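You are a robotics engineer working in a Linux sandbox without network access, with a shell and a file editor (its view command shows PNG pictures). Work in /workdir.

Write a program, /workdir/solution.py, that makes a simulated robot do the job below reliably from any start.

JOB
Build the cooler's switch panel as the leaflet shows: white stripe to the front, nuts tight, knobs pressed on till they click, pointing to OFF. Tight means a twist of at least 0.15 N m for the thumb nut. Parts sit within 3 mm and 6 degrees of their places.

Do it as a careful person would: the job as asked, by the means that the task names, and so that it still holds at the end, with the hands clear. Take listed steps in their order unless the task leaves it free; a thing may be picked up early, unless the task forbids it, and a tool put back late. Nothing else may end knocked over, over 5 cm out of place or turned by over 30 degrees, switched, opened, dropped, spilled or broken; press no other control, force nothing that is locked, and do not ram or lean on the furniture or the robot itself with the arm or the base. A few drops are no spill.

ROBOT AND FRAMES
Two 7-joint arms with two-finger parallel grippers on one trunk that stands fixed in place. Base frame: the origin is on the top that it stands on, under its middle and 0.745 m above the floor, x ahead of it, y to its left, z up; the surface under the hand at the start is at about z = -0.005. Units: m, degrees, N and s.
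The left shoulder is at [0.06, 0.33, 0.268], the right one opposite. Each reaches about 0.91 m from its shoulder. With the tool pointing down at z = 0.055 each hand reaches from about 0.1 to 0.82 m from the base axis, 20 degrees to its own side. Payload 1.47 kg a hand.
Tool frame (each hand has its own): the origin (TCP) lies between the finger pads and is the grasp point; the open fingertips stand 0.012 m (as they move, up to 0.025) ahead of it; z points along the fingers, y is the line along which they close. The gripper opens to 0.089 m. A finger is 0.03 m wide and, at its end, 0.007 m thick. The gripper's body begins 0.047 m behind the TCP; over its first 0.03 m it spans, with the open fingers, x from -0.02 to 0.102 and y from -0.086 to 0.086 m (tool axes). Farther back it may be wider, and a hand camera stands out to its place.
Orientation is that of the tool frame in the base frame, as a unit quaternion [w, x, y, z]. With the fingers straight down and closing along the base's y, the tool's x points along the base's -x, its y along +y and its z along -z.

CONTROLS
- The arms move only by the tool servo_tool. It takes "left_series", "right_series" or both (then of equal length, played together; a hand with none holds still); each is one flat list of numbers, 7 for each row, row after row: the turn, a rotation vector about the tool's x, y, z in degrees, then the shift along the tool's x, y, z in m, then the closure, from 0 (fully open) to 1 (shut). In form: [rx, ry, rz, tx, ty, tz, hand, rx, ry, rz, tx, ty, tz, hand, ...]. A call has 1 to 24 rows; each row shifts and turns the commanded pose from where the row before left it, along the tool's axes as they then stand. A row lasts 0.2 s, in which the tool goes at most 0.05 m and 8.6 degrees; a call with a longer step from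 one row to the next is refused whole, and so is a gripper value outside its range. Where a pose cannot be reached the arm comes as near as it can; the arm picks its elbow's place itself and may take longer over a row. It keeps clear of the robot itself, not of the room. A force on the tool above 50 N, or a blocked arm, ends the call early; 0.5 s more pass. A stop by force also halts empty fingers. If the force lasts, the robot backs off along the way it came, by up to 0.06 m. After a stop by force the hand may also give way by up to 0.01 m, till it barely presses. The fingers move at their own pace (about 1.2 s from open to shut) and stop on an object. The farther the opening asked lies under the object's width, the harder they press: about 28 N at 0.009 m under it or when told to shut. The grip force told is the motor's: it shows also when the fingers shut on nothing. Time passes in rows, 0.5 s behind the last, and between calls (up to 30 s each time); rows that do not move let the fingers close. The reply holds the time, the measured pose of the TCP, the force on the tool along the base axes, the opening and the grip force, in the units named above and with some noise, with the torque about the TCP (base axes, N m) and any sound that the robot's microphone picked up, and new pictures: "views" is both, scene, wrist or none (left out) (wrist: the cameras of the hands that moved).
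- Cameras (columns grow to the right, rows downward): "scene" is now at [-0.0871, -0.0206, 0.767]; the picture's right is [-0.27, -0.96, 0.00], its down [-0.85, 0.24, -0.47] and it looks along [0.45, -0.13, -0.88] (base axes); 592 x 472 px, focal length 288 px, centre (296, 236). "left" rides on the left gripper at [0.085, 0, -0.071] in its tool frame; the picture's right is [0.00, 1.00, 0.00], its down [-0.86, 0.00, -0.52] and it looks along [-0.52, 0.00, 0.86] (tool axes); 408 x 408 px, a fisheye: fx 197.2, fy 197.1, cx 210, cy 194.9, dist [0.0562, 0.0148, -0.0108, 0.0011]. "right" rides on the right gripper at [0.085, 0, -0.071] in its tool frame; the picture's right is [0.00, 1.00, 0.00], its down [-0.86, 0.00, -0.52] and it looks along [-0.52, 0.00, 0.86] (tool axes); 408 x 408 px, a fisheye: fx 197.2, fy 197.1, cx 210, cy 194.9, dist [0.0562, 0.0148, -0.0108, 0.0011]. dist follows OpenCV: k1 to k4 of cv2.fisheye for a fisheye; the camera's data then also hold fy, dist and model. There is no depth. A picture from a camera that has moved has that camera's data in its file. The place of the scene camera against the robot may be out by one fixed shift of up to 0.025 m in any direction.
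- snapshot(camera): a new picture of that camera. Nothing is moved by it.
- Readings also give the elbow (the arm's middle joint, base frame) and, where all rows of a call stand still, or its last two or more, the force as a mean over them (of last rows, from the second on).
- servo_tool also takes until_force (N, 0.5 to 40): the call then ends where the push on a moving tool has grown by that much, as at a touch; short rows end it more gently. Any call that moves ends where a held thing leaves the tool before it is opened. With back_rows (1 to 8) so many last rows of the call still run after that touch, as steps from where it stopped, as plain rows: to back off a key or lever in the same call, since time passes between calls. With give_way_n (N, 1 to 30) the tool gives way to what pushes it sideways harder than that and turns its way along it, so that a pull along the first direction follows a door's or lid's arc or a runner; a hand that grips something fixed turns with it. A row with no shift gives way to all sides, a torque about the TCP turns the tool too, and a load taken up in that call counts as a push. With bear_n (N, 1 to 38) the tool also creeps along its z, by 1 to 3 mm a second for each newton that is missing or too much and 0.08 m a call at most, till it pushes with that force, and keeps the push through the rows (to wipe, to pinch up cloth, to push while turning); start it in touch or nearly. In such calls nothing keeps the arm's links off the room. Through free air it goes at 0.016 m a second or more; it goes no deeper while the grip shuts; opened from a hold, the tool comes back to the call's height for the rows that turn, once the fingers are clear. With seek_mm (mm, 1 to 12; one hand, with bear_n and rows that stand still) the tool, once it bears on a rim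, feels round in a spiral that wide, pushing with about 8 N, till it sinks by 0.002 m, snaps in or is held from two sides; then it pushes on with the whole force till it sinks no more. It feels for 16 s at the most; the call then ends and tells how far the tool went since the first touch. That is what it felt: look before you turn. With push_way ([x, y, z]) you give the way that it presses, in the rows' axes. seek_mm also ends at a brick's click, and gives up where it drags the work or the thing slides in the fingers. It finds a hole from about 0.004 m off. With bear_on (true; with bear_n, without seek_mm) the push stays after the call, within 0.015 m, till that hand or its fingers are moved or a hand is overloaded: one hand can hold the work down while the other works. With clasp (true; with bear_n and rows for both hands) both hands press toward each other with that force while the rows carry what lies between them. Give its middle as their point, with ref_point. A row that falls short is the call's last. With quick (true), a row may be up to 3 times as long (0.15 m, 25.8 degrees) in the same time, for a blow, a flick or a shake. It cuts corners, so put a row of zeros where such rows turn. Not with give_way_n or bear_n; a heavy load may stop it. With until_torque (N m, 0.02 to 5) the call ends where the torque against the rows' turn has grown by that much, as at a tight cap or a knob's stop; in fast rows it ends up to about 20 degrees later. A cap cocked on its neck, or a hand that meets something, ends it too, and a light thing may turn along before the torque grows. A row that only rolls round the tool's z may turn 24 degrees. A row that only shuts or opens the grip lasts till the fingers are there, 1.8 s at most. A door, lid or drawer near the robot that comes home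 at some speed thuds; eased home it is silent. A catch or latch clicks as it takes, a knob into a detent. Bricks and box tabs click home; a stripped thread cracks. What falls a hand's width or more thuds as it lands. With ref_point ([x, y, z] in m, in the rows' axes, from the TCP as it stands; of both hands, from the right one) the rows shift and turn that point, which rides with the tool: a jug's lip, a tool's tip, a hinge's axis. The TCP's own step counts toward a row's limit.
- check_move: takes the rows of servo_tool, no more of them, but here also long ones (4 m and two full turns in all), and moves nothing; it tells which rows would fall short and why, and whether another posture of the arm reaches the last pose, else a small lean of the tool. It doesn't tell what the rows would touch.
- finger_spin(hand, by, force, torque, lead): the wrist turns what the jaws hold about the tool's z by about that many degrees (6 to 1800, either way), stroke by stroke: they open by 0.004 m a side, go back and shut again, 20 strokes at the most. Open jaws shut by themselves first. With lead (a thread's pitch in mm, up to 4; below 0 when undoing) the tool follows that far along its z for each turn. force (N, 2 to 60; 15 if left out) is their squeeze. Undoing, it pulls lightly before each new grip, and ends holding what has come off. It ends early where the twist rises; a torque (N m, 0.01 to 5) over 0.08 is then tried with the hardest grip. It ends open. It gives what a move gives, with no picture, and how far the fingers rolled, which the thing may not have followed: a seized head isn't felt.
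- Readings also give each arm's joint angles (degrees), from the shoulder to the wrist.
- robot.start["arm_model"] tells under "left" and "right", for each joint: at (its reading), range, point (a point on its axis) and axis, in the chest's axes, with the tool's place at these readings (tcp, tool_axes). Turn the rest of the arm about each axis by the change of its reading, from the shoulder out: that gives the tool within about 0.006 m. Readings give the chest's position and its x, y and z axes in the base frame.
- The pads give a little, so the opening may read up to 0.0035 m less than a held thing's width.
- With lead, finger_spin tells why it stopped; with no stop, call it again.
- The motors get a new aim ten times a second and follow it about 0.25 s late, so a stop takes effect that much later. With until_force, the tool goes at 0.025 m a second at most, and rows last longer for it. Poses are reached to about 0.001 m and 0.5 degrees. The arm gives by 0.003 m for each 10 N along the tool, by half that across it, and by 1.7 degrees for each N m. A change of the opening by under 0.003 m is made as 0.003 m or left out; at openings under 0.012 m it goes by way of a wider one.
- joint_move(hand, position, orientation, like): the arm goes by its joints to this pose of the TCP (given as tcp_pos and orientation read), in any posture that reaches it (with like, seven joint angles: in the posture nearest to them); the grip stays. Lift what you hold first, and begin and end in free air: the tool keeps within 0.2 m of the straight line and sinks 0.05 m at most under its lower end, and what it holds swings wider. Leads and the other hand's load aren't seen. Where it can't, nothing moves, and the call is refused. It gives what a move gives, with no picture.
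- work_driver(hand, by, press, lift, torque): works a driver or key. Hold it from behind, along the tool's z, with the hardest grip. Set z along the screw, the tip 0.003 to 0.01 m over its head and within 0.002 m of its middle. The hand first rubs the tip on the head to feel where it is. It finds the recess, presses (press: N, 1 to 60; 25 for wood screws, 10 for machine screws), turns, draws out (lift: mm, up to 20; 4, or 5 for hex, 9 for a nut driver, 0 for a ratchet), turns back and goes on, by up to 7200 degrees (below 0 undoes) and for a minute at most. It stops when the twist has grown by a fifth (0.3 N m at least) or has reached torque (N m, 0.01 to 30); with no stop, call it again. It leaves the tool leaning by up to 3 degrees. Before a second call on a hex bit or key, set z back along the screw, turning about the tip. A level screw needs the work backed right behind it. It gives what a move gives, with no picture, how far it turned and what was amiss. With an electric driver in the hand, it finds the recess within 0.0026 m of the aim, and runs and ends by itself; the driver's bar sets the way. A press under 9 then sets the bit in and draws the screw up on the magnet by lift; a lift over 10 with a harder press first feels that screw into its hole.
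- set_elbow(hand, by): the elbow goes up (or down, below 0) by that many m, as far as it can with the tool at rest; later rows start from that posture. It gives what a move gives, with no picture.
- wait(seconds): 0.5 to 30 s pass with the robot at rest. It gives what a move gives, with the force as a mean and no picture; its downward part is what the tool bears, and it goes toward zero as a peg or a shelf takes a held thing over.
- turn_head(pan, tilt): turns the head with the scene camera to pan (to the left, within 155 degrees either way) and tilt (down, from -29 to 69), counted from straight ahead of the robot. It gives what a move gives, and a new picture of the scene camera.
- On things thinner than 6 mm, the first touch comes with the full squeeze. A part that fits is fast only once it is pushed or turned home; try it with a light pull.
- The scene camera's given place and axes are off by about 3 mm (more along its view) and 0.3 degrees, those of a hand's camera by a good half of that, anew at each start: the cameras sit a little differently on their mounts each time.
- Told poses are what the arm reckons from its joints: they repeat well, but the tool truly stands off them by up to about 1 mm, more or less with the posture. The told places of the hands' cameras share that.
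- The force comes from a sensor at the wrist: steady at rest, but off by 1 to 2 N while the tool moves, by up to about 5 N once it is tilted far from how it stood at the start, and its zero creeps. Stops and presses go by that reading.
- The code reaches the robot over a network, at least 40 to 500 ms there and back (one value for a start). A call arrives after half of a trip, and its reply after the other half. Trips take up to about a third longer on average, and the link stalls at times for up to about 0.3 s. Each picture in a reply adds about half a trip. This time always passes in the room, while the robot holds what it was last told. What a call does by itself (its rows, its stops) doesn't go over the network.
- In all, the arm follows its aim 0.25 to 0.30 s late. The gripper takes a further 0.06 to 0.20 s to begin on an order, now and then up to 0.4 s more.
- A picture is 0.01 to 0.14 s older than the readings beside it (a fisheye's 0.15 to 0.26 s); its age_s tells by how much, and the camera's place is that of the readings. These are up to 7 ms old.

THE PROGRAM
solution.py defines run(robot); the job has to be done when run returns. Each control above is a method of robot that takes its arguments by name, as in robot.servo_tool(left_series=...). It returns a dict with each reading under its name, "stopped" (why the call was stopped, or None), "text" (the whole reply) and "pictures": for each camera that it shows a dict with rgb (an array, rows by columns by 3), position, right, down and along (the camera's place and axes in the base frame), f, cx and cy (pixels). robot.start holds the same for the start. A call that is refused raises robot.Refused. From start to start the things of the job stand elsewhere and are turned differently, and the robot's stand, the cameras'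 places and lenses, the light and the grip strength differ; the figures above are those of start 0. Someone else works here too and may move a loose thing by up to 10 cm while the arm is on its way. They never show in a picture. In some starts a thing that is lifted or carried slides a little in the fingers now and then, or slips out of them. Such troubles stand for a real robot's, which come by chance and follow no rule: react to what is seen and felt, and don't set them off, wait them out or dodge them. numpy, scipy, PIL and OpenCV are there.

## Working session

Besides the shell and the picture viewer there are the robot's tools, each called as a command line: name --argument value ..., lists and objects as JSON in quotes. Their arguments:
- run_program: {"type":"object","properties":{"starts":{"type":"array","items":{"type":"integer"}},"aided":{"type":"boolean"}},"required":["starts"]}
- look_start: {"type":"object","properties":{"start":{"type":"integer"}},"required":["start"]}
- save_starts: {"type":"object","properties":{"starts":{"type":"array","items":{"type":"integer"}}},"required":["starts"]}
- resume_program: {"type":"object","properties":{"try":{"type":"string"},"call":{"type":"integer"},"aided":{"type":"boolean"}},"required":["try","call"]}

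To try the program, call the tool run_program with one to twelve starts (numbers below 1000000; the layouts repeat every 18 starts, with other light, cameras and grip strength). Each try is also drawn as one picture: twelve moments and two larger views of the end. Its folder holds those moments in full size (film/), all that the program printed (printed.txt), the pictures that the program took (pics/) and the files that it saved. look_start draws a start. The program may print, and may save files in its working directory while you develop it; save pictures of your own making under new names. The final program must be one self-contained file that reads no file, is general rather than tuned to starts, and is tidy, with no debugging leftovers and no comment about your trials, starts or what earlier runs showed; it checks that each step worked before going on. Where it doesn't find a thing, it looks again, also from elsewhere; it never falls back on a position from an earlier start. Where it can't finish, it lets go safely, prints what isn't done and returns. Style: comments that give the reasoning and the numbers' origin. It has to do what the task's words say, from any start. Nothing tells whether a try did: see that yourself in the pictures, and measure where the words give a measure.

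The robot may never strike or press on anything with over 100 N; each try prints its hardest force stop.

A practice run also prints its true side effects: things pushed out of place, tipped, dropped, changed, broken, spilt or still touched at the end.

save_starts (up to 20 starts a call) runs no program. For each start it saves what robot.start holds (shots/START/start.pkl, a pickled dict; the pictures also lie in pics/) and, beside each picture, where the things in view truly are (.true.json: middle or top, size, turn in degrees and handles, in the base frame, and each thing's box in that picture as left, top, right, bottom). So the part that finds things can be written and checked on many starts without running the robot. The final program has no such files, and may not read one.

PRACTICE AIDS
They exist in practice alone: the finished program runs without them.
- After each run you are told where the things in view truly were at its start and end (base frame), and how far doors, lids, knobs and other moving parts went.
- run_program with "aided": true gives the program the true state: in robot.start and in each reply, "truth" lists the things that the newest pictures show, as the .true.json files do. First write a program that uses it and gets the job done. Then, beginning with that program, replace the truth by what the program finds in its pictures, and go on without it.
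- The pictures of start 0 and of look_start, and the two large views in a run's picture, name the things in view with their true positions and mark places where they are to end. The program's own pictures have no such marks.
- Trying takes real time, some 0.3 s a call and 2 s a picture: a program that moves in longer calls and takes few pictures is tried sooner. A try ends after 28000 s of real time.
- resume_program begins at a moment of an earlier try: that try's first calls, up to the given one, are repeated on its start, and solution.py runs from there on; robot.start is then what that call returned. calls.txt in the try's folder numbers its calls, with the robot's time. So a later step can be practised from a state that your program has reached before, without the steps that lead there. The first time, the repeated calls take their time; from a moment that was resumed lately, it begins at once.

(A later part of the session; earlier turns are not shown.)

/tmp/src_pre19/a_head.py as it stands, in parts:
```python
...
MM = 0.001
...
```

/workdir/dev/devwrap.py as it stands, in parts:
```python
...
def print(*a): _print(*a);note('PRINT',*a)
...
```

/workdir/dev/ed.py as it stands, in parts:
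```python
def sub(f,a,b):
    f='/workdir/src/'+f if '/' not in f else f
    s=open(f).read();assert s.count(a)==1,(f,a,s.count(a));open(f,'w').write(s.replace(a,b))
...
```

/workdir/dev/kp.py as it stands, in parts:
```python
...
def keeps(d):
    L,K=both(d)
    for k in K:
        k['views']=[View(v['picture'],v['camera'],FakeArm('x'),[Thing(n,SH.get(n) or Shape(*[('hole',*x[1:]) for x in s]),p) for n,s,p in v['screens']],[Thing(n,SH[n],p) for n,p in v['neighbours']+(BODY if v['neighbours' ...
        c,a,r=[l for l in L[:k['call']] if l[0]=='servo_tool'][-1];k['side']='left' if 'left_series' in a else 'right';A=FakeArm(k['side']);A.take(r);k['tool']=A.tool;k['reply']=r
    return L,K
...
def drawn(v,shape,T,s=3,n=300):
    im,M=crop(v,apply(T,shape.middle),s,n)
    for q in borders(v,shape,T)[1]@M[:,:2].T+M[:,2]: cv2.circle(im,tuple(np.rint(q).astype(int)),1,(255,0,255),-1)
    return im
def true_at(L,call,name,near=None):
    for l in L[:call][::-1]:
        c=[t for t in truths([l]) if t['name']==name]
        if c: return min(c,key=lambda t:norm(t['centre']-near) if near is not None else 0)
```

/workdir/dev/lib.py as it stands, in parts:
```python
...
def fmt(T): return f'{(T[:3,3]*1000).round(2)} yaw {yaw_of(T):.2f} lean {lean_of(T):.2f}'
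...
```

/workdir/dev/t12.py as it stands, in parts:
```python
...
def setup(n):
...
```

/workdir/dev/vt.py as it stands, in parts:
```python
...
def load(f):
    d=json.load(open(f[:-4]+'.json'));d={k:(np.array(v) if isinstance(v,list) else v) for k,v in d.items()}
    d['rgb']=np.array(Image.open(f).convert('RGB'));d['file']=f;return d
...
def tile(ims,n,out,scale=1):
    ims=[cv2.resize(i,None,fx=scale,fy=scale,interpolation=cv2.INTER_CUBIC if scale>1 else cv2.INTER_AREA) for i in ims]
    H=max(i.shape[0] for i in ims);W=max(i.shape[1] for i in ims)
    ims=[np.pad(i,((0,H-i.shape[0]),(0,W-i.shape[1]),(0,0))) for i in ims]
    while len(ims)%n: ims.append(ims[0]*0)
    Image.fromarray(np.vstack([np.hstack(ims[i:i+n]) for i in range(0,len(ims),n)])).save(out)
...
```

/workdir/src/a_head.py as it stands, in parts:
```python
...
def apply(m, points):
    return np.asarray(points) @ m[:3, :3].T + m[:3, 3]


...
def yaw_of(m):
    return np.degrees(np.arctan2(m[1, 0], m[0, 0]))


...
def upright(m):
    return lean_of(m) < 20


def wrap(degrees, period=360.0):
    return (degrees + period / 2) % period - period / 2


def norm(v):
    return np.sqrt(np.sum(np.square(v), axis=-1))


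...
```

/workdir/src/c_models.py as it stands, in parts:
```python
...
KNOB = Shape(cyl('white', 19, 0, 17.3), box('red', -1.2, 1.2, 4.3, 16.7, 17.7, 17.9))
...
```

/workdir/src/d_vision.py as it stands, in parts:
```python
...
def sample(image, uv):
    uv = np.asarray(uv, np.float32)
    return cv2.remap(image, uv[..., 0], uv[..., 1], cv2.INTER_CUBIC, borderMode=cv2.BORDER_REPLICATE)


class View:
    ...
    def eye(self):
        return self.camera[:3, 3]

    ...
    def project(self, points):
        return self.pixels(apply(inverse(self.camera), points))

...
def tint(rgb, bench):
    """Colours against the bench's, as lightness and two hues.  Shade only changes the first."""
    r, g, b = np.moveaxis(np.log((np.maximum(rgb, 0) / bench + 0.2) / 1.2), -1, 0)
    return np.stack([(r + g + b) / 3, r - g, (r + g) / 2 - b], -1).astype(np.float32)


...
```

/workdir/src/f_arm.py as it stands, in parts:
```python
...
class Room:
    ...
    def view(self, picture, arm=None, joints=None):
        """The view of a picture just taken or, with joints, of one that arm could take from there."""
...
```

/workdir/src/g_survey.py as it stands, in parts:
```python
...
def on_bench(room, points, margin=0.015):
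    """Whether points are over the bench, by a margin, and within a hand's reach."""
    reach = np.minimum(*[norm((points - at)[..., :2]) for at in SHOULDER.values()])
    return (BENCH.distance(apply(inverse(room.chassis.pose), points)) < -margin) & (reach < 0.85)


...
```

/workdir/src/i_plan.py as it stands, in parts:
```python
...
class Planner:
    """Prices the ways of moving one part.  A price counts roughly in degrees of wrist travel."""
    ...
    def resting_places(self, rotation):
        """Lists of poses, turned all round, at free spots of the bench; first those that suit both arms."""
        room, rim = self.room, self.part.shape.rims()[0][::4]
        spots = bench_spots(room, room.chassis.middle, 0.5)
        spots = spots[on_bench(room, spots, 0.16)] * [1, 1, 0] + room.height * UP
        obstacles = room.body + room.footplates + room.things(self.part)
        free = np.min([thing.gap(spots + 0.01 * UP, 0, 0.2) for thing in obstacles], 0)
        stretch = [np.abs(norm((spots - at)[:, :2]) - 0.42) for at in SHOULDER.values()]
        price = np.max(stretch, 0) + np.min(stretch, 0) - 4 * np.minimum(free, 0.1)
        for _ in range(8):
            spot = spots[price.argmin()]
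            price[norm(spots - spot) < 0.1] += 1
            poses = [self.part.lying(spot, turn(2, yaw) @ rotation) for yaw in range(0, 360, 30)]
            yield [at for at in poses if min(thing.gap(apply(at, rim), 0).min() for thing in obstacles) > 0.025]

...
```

```bash
cd /workdir/dev; python - <<'E'
from ed import *
sub('i_plan.py',"spots = spots[on_bench(room, spots, 0.16)] *","spots = spots[on_bench(room, spots, 0.12) & (spots[:, 0] > 0.1)] *")
from t12 import *
rb,room=setup(7);p=room.parts[1];print(fmt(p.pose),fmt(room.chassis.pose));print([(l[0][:2,3].round(2) if l else None) for l in Planner(room,p).resting_places(np.eye(3))])
E
python t12.py -v 7 8 13 17 51 54; cat > t43.py <<'E'
from kp import *
import sys
D=[]
for d in sorted(glob.glob('/workdir/runs/01[39]*')+glob.glob('/workdir/runs/02*')):
    L,K=keeps(d.split('/')[-1])
    for k in K:
        if k['part']=='pointer knob' and k['tag'] in('measure','released') and upright(k['at']):
            t=true_at(L,k['call'],k['part'],k['at'][:3,3])
            if t and not t.get('tilt') and norm((t['T']-k['at'])[:2,3])<0.006: D.append((d[-11:],k['call'],k['views'],k['at'],t['T']))
pickle.dump(D,open('/tmp/knobs.pkl','wb'));print(len(D))
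E
python t43.py
```

```text
[-108.   22.   -6.] yaw 180.00 lean 0.00 [ 281. -163.   -6.] yaw -44.00 lean 0.00
[array([0.16, 0.08]), array([0.28, 0.04]), array([0.24, 0.17]), array([0.32, 0.25]), array([ 0.12, -0.04]), None, array([ 0.45, -0.21]), array([ 0.45, -0.5 ])]
7 black switch the right arm has no clear way [ 75.  46.  44.  84. -14.  95.  31.] [65. 34.  9. 89.  4. 92. 13.] [ 92. -22.   0.  75.   0. 127.  20.] [0.095] [0.005 0.059]
7 23s m46 . bla:R504p37!2R550p37>L130 . . pil:R251p15 . . . . . . .
8 25s m59 yel:L199p15 bla:R420p15>L159p15 . fus:L418p27 . . . . thu:R538fF poi:R324p15(5s)>L47 poi:R295p27 poi:R283p27
17 17s m44 yel:L173p-15 . . . . . . . . poi:R316p15(5s)>L57 poi:R277p27 poi:R260p15
13 25s m36 yel:L158p-15 . . . pil:L179p15 . fac:L143p-15 . . poi:R361p15(6s)>L46 poi:R255p27 poi:R219p15
51 17s m36 yel:L151p-15 . . fus:L418p15>L85 pil:L408p15>L80 . . . . . . .
54 13s m37 . . . . . cap:L293p-15>L62 . . . poi:R159p-15 . .
79
```

```bash
cd /workdir/dev; cat > t44.py <<'E'
from kp import *
D=pickle.load(open('/tmp/knobs.pkl','rb'))
def bar(view,at,mode,th):
    grid=np.stack(np.mgrid[-6:6.1:0.25,1:20.1:0.25,17.8:18],-1)[:,:,0]*MM
    rgb=sample(view.rgb,view.project(apply(at,grid)));rel=rgb/np.median(rgb,(0,1))
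    red={'log':tint(rgb,np.median(rgb,(0,1)))[...,1],'lin':rel[...,0]-rel[...,1]}[mode]
    w=np.clip(red-th*red.max(),0,None).ravel()
    (xx,xy),(_,yy)=np.cov(grid.reshape(-1,3)[:,:2].T,aweights=w)
    return np.degrees(np.arctan2(-2*xy,yy-xx))/2,np.sqrt(yy)*1000
E0=np.array([wrap(yaw_of(at)-yaw_of(T)) for d,c,V,at,T in D]);print('old',E0.mean().round(2),E0.std().round(2),abs(E0).max().round(1))
for mode in('log','lin'):
  for th in(0.2,0.35,0.5):
    R=[[bar(v,at,mode,th) for v in (V[0],V[-1])] for d,c,V,at,T in D];E=E0[:,None]+np.array(R)[...,0];M=E.mean(1)
    print(mode,th,E.mean(0).round(2),E.std(0).round(2),abs(E).max(0).round(1),'both',M.std().round(2),abs(M).max().round(1),np.array(R)[...,1].min().round(2))
E
python t44.py
```

```text
old -0.58 3.2 11.4
log 0.2 [-0.1  -0.66] [0.91 6.42] [ 4.8 57.3] both 3.36 29.7 1.99
log 0.35 [-0.05 -0.67] [0.7  6.52] [ 2.6 58.1] both 3.36 29.8 1.96
log 0.5 [-0.03 -0.69] [0.7  6.75] [ 2.7 60.2] both 3.44 30.5 1.93
lin 0.2 [-0.07 -0.62] [0.87 5.98] [ 3.1 53.2] both 3.19 28.2 2.21
lin 0.35 [-0.06 -0.62] [0.81 5.88] [ 2.6 52.4] both 3.11 27.5 2.18
lin 0.5 [-0.04 -0.6 ] [0.79 5.68] [ 2.8 50.6] both 2.98 26.3 2.19
```

```bash
cd /workdir/dev; cat >> t44.py <<'E'
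R=np.array([[bar(v,at,'log',0.4) for v in (V[0],V[-1])] for d,c,V,at,T in D]);E=E0[:,None]+R[...,0];ims=[]
for i in np.argsort(-abs(E).max(1))[:6]:
    print(D[i][:2],E[i].round(1),R[i,:,1].round(2));ims+=[drawn(v,KNOB,D[i][3],3,200) for v in (D[i][2][0],D[i][2][-1])]
print(np.percentile(R[...,1],[2,10,50,90]))
tile(ims,6,'/tmp/a.png')
E
python t44.py | tail -7
```

```text
('019_start53', 633) [ -1.2 -58.6] [2.82 1.95]
('019_start45', 525) [-2.7 -0.2] [2.87 3.08]
('013_start22', 562) [-1.6  1. ] [2.87 2.98]
('019_start49', 502) [-1.5 -0.4] [2.91 3.13]
('013_start21', 569) [1.3 0.1] [2.79 3.03]
('019_start49', 564) [-1.2  0.1] [2.94 3.11]
[2.7724 2.8722 3.0532 3.1845]
```

View /tmp/a.png

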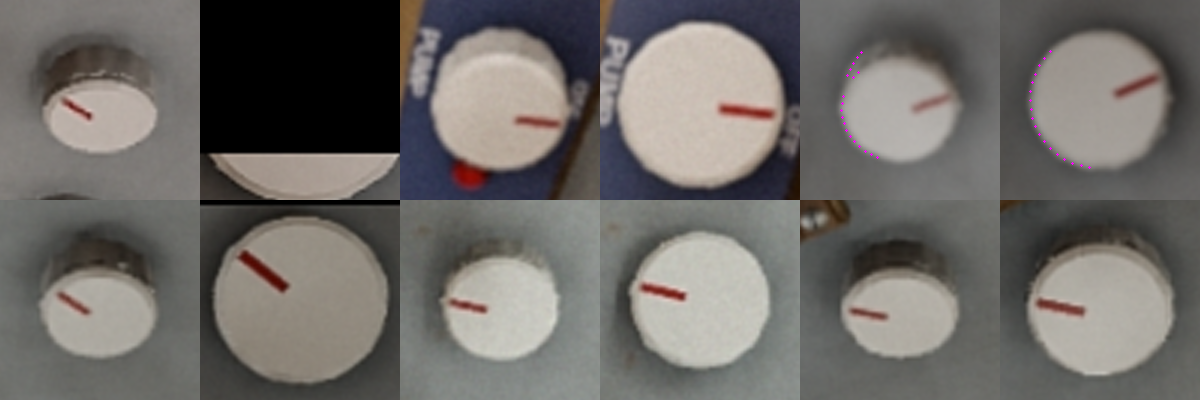

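```bash
cd /workdir && wc -l src/* && cat src/a_head.py src/b_shape.py src/c_models.py
```

```text
  105 src/a_head.py
  139 src/b_shape.py
   68 src/c_models.py
  403 src/d_vision.py
  114 src/e_body.py
  329 src/f_arm.py
   84 src/g_survey.py
  153 src/h_parts.py
  170 src/i_plan.py
  339 src/j_work.py
 1904 total
"""Builds the cooler's switch panel in the leaflet's order."""
import itertools
from collections import namedtuple
from contextlib import suppress
from functools import partial
from operator import itemgetter

import cv2
import numpy as np
from scipy.sparse.csgraph import dijkstra
from scipy.spatial.distance import cdist
from scipy.spatial.transform import Rotation

MM = 0.001
UP = np.array([0.0, 0.0, 1.0])
HEXAGON = np.array([[np.cos(a), np.sin(a), 0] for a in np.radians([0, 180, 60, 240, 120, 300])])
first = itemgetter(0)


class Trouble(Exception):
    """A step did not go as meant; the message says what was seen or felt."""


class NoWay(Trouble):
    """A move was not begun, because it could not be made safely."""


class Slip(Trouble):
    """A held part fell out of the fingers."""


class Unfinished(Exception):
    """There is nothing left to try."""


# ----------------------------------------------------------------------------
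# Poses: 4 x 4 matrices, metres and degrees
# ----------------------------------------------------------------------------

def turn(axis, degrees):
    """Rotation matrices about axis 0, 1 or 2."""
    a = np.radians(degrees)
    i, j = (axis + 1) % 3, (axis + 2) % 3
    m = np.zeros(np.shape(a) + (3, 3))
    m[..., axis, axis] = 1
    m[..., i, i] = m[..., j, j] = np.cos(a)
    m[..., j, i] = np.sin(a)
    m[..., i, j] = -np.sin(a)
    return m


def pose(place=(0, 0, 0), rotation=None, yaw=0.0):
    m = np.eye(4)
    m[:3, :3] = turn(2, yaw) if rotation is None else rotation
    m[:3, 3] = place
    return m


def inverse(m):
    return pose(-m[:3, :3].T @ m[:3, 3], m[:3, :3].T)


def apply(m, points):
    return np.asarray(points) @ m[:3, :3].T + m[:3, 3]


def shifted(m, by):
    return pose(m[:3, 3] + by, m[:3, :3])


def nudged(m, step):
    """m shifted by step[:3] and turned about its own origin by step[3:] (radians)."""
    return pose(m[:3, 3] + step[:3], cv2.Rodrigues(np.array(step[3:], float))[0] @ m[:3, :3])


def yaw_of(m):
    return np.degrees(np.arctan2(m[1, 0], m[0, 0]))


def lean_of(m):
    return np.degrees(np.arccos(np.clip(m[2, 2], -1, 1)))


def upright(m):
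    return lean_of(m) < 20


def wrap(degrees, period=360.0):
    return (degrees + period / 2) % period - period / 2


def norm(v):
    return np.sqrt(np.sum(np.square(v), axis=-1))


def unit(v):
    return v / (norm(v)[..., None] + 1e-12)


def apart(a, b):
    """Distance and angle between two poses."""
    cos = (np.trace(a[:3, :3].T @ b[:3, :3]) - 1) / 2
    return norm(a[:3, 3] - b[:3, 3]), np.degrees(np.arccos(np.clip(cos, -1, 1)))


# ----------------------------------------------------------------------------
# Shapes: boxes and upright cylinders, used both for seeing and for clearance
# ----------------------------------------------------------------------------

# Colours of top faces as the cameras show them once the bench is scaled to a grey of 115.
# A solid of 'any' colour only takes up room: its outline is not looked for.
COLOURS = {
    'bench': (115, 115, 115), 'any': (110, 100, 90), 'blue': (28, 68, 114), 'black': (34, 33, 33),
    'yellow': (156, 122, 28), 'red': (120, 28, 24), 'green': (40, 82, 42), 'brass': (115, 78, 20),
    'navy': (66, 76, 110), 'white': (176, 171, 167), 'cream': (155, 152, 142), 'wood': (122, 95, 63),
    'steel': (170, 165, 160), 'grey': (104, 105, 109), 'slate': (62, 63, 66), 'hole': (14, 14, 14),
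}
LABELS = list(COLOURS)
# A second round of labels stands for upright faces, which get two thirds of the light.
PALETTE = np.array([np.multiply(colour, light) for light in (1, 0.65) for colour in COLOURS.values()], np.float32)


def box(colour, x0, x1, y0, y1, z0, z1):
    return colour, (x0, y0, z0), (x1, y1, z1), False, 0


def cyl(colour, radius, z0, z1, x=0, y=0, bore=0):
    return colour, (x - radius, y - radius, z0), (x + radius, y + radius, z1), True, bore


class Shape:
    """A rigid thing made of solids, which are given in millimetres."""

    def __init__(self, *solids):
        colour, low, high, is_round, bore = zip(*solids)
        low, high = np.array(low) * MM, np.array(high) * MM
        self.solids = solids
        self.label = np.array([LABELS.index(c) for c in colour])
        self.centre, self.half = (low + high) / 2, np.abs(high - low) / 2
        self.round, self.bore = np.array(is_round), np.array(bore) * MM
        self.low, self.high = (self.centre - self.half).min(0), (self.centre + self.half).max(0)
        self.middle = (self.low + self.high) / 2
        self.size = norm(self.high - self.middle)
        self._rims = None

    def rims(self):
        """Points along all sharp edges, about 2 mm apart, with their tangents."""
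        if self._rims is None:
            points, tangents = [], []
            for c, h, is_round, bore in zip(self.centre, self.half, self.round, self.bore):
                for side in (1, -1) if h[2] > 0.3 * MM else (1,):
                    for r in [r for r in (h[0], bore) if is_round and r > 0]:
                        a = np.linspace(0, 2 * np.pi, int(np.clip(r / MM * 3, 12, 48)), False)
                        points.append(c + np.c_[r * np.cos(a), r * np.sin(a), 0 * a + side * h[2]])
                        tangents.append(np.c_[-np.sin(a), np.cos(a), 0 * a])
                    for axis, other in itertools.product(range(3), (1, -1)):
                        if is_round or h[axis] < 0.9 * MM:
                            continue
                        count = int(np.clip(h[axis] / MM, 1, 40))
                        u = np.tile(np.insert([float(other), side], axis, 0), (count, 1))
                        u[:, axis] = np.linspace(-1, 1, count + 2)[1:-1]
                        points.append(c + u * h)
                        tangents.append(np.tile(np.eye(3)[axis], (count, 1)))
            self._rims = np.concatenate(points), np.concatenate(tangents)
        return self._rims

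    def outline(self, eye):
        """The rims plus the cylinders' flanks as they are seen from eye."""
        points, tangents = ([a] for a in self.rims())
        for c, h in zip(self.centre[self.round], self.half[self.round]):
            across = unit(np.array([c[1] - eye[1], eye[0] - c[0], 0])) * h[0]
            rise = np.linspace(-1, 1, int(h[2] / MM) + 2)[1:-1, None] * h[2] * UP
            points += [c + across + rise, c - across + rise]
            tangents.append(np.tile(UP, (2 * len(rise), 1)))
        return np.concatenate(points), np.concatenate(tangents)

    def cast(self, eye, points, grow=0.0):
        """First hit of the rays eye -> points: its label (0 for none) and its share of the way."""
        o = (eye - self.centre).astype(np.float32)
        d = (points - eye).astype(np.float32) + np.float32(1e-9)
        h = (self.half + grow).astype(np.float32)
        mid, span = -o.T[:, None] / d.T[..., None], h.T[:, None] / np.abs(d.T[..., None])
        near, far = (mid - span).max(0), (mid + span).min(0)
        k = self.round
        if k.any():
            flat = (d[:, :2] ** 2).sum(1)[:, None]
            closest = -(d[:, :2] @ o[k, :2].T) / flat
            miss = (d[:, :1] * o[k, 1] - d[:, 1:2] * o[k, 0]) ** 2 / flat
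            outer = np.sqrt(np.maximum(h[k, 0] ** 2 - miss, 0) / flat)
            inner = np.sqrt(np.maximum(self.bore[k] ** 2 - miss, 0) / flat)
            enter = np.maximum(near[:, k], closest - outer)
            near[:, k] = np.where(np.abs(enter - closest) < inner, closest + inner, enter)
            far[:, k] = np.minimum(far[:, k], closest + outer)
        near[(near >= far) | (near <= 0)] = np.inf
        share = near.min(1)
        return np.where(np.isfinite(share), self.label[near.argmin(1)], 0), share

    def lit(self, eye, points, up):
        """Like cast, but faces that don't look up get the labels of their shaded colours."""
        label, share = self.cast(eye, points)
        hit = label > LABELS.index('any')
        ends = eye + (points[hit] - eye) * share[hit, None]
        label[hit] += len(LABELS) * (self.distance(ends + 0.04 * MM * up) < 0.02 * MM)
        return label, share

    def distance(self, points):
        """Signed distance of points from the nearest solid."""
        rel = np.abs(points[..., None, :] - self.centre)
        d = rel - self.half
        k = self.round
        d[..., k, 0] = norm(rel[..., k, :2]) - self.half[k, 0]
        d[..., k, 1] = -1
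        return (norm(np.maximum(d, 0)) + np.minimum(d.max(-1), 0)).min(-1)


class Thing:
    """A shape somewhere in the room; its pose is None while it has not been found."""

    def __init__(self, name, shape, at=None):
        self.name, self.shape, self.pose = name, shape, at

    @property
    def middle(self):
        return apply(self.pose, self.shape.middle)

    def gap(self, centres, radii, enough=0.07):
        """Room between this thing and each ball; more than enough is not worked out."""
        local = apply(inverse(self.pose), centres)
        gaps = norm(local - np.clip(local, self.shape.low, self.shape.high))
        close = gaps - radii < enough
        gaps[close] = self.shape.distance(local[close])
        return gaps - radii

    def cast(self, eye, points, grow=0.0):
        """Like Shape.cast, in the base frame."""
        label, share = np.zeros(len(points), int), np.full(len(points), np.inf)
        way = self.middle - eye
        near = way @ way - (unit(points - eye) @ way) ** 2 < (self.shape.size + 2 * grow) ** 2
        if near.any():
            back = inverse(self.pose)
            label[near], share[near] = self.shape.cast(apply(back, eye), apply(back, points[near]), grow)
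        return label, share


# ----------------------------------------------------------------------------
# The panel's parts, measured in millimetres from close pictures.  Each has its
# origin under its middle; on the chassis x runs to the right and y to the back.
# ----------------------------------------------------------------------------

def switch_shape(colour):
    return Shape(box(colour, -14.7, 14.7, -12.7, 12.7, 0, 21), cyl(colour, 4.7, 21, 27.4), cyl('white', 3, 27.4, 40),
                 *[box('brass', x - 2.1, x + 2.1, 12.7, 21, 4.6, 5.1) for x in (-7.5, 0, 7.5)])


def switch_frame(colour, x):
    return [box(colour, x - 18.5, x + 18.5, -16.5, -13.6, 11, 17.4),
            *[box(colour, x + s * 15.7, x + s * 18.5, -13.6, 13.6, 11, 17.4) for s in (1, -1)],
            *[box(colour, x + s * 11.1, x + s * 18.5, 13.6, 16.5, 11, 17.4) for s in (1, -1)]]


SEATS = (box('cream', -147.8, 147.8, -28.8, 28.8, 6, 11),
         *switch_frame('blue', -72), *switch_frame('black', 0), *switch_frame('yellow', 72),
         cyl('red', 11.4, 11, 17.3, x=-36, bore=8.5), cyl('green', 12.4, 11, 17.3, x=36, bore=9.5),
         box('cream', -122, -98, -21, 21, 11, 19), box('cream', 102, 118, -18, 18, 11, 23),
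         *[s for x in (-137, 137) for s in (cyl('cream', 6, 11, 34, x=x), cyl('steel', 2.8, 34, 55, x=x))])
CHASSIS_IN_JIG = Shape(box('wood', -162.5, 162.5, -43.5, 43.5, 0, 6), *SEATS)
# The chassis has 2 mm of play in its jig, so the jig's own outline is left out of fine measures.
CHASSIS = Shape(box('any', -163, 163, -44, 44, 0, 5.9), box('wood', -160, 160, -41, 41, 0, 6), *SEATS)
PLATE = Shape(box('navy', -148, 148, -29, 29, 0, 26), box('white', -144, 144, -29.2, -29, 8.5, 16.7),
              *[cyl('hole', r, 25.9, 26.1, x=x) for x, r in
                ((-137, 3.4), (-72, 5.7), (-36, 6.75), (0, 5.7), (36, 7.2), (72, 5.7), (137, 3.4))])
LAMP = Shape(cyl('red', 7.7, 0, 12), cyl('red', 5.75, 12, 29.8))
FUSE = Shape(cyl('green', 8.8, 0, 12.8), cyl('green', 6.45, 12.8, 30.5))
CAPACITOR = Shape(box('grey', -8.6, 8.6, -17.6, 17.6, 0, 21))
NUT = Shape(cyl('brass', 7, 0, 5), cyl('brass', 10.8, 5, 14.2), cyl('hole', 3, 14.1, 14.3))
KNOB = Shape(cyl('white', 19, 0, 17.3), box('red', -1.2, 1.2, 4.3, 16.7, 17.7, 17.9))

# What stands out of the face plate for a nut and for a knob, with the plate around it.
PLATE_TOP = (box('any', -26, 26, -26, 26, -3, -2), cyl('navy', 20, -3, -1.5))
STUD = Shape(cyl('steel', 2.8, 0, 18), *PLATE_TOP)
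SHAFT = Shape(cyl('white', 3, 0, 13), *PLATE_TOP)

# The leaflet is a tent card.  Its origin is the middle of its face's foot, from
# where the face leans back; all that lies behind the face counts as solid.
LEAFLET_FACE = Shape(box('white', -210, 210, 0, 0.1, 0, 308))
LEAFLET = Shape(box('white', -213, 213, -3, 20, -5, 312), box('white', -213, 213, 0, 170, 0, 200))
LEAFLET_LEAN = pose(rotation=turn(0, -30))
# The jig is screwed to the bench, so the bench and the wall behind it are given in the jig's frame.
# From about 0.35 m to the right the wall carries a shelf on tapering brackets.
BENCH = Shape(box('bench', -700, 700, -340, 460, -1000, 1000))
WALL = Shape(box('wood', -3000, 3000, 460, 1500, -100, 2000),
             *[box('wood', 230, 3000, y, 460, z, 2000) for y, z in ((420, 570), (370, 660), (310, 710), (205, 745))])

# The wide open fingers' pads and tips in the tool frame, as their camera sees them.
PADS = Shape(*[solid for s in (1, -1) for solid in (
    box('hole', -13.8, 13.8, s * 44.2, s * 46.2, -30, 11.1), box('hole', -14.6, 14.6, s * 46.2, s * 52.2, -30, 11.9),
    box('any', 0, 20, s * 45, s * 56, -30, 0), box('any', -20, 20, s * 41, s * 56, -40, -28))])


def fingertip(gap):
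    """How far the tips stand ahead of the TCP: the fingers swing on 55 mm links."""
    return np.sqrt(0.055 ** 2 - (gap / 2 - 0.009) ** 2) - 0.0298


def finger_shape(gap):
    g, tip = gap / 2 / MM, fingertip(gap) / MM
    return Shape(*[solid for s in (1, -1) for solid in (
        box('hole', -15, 15, s * g, s * (g + 7), tip - 38, tip),
        box('hole', -15, 15, s * (g + 2), s * (g + 12), tip - 45, tip - 18),
        box('hole', -18, 18, s * g, s * (g + 40), tip - 75, tip - 38))])
```

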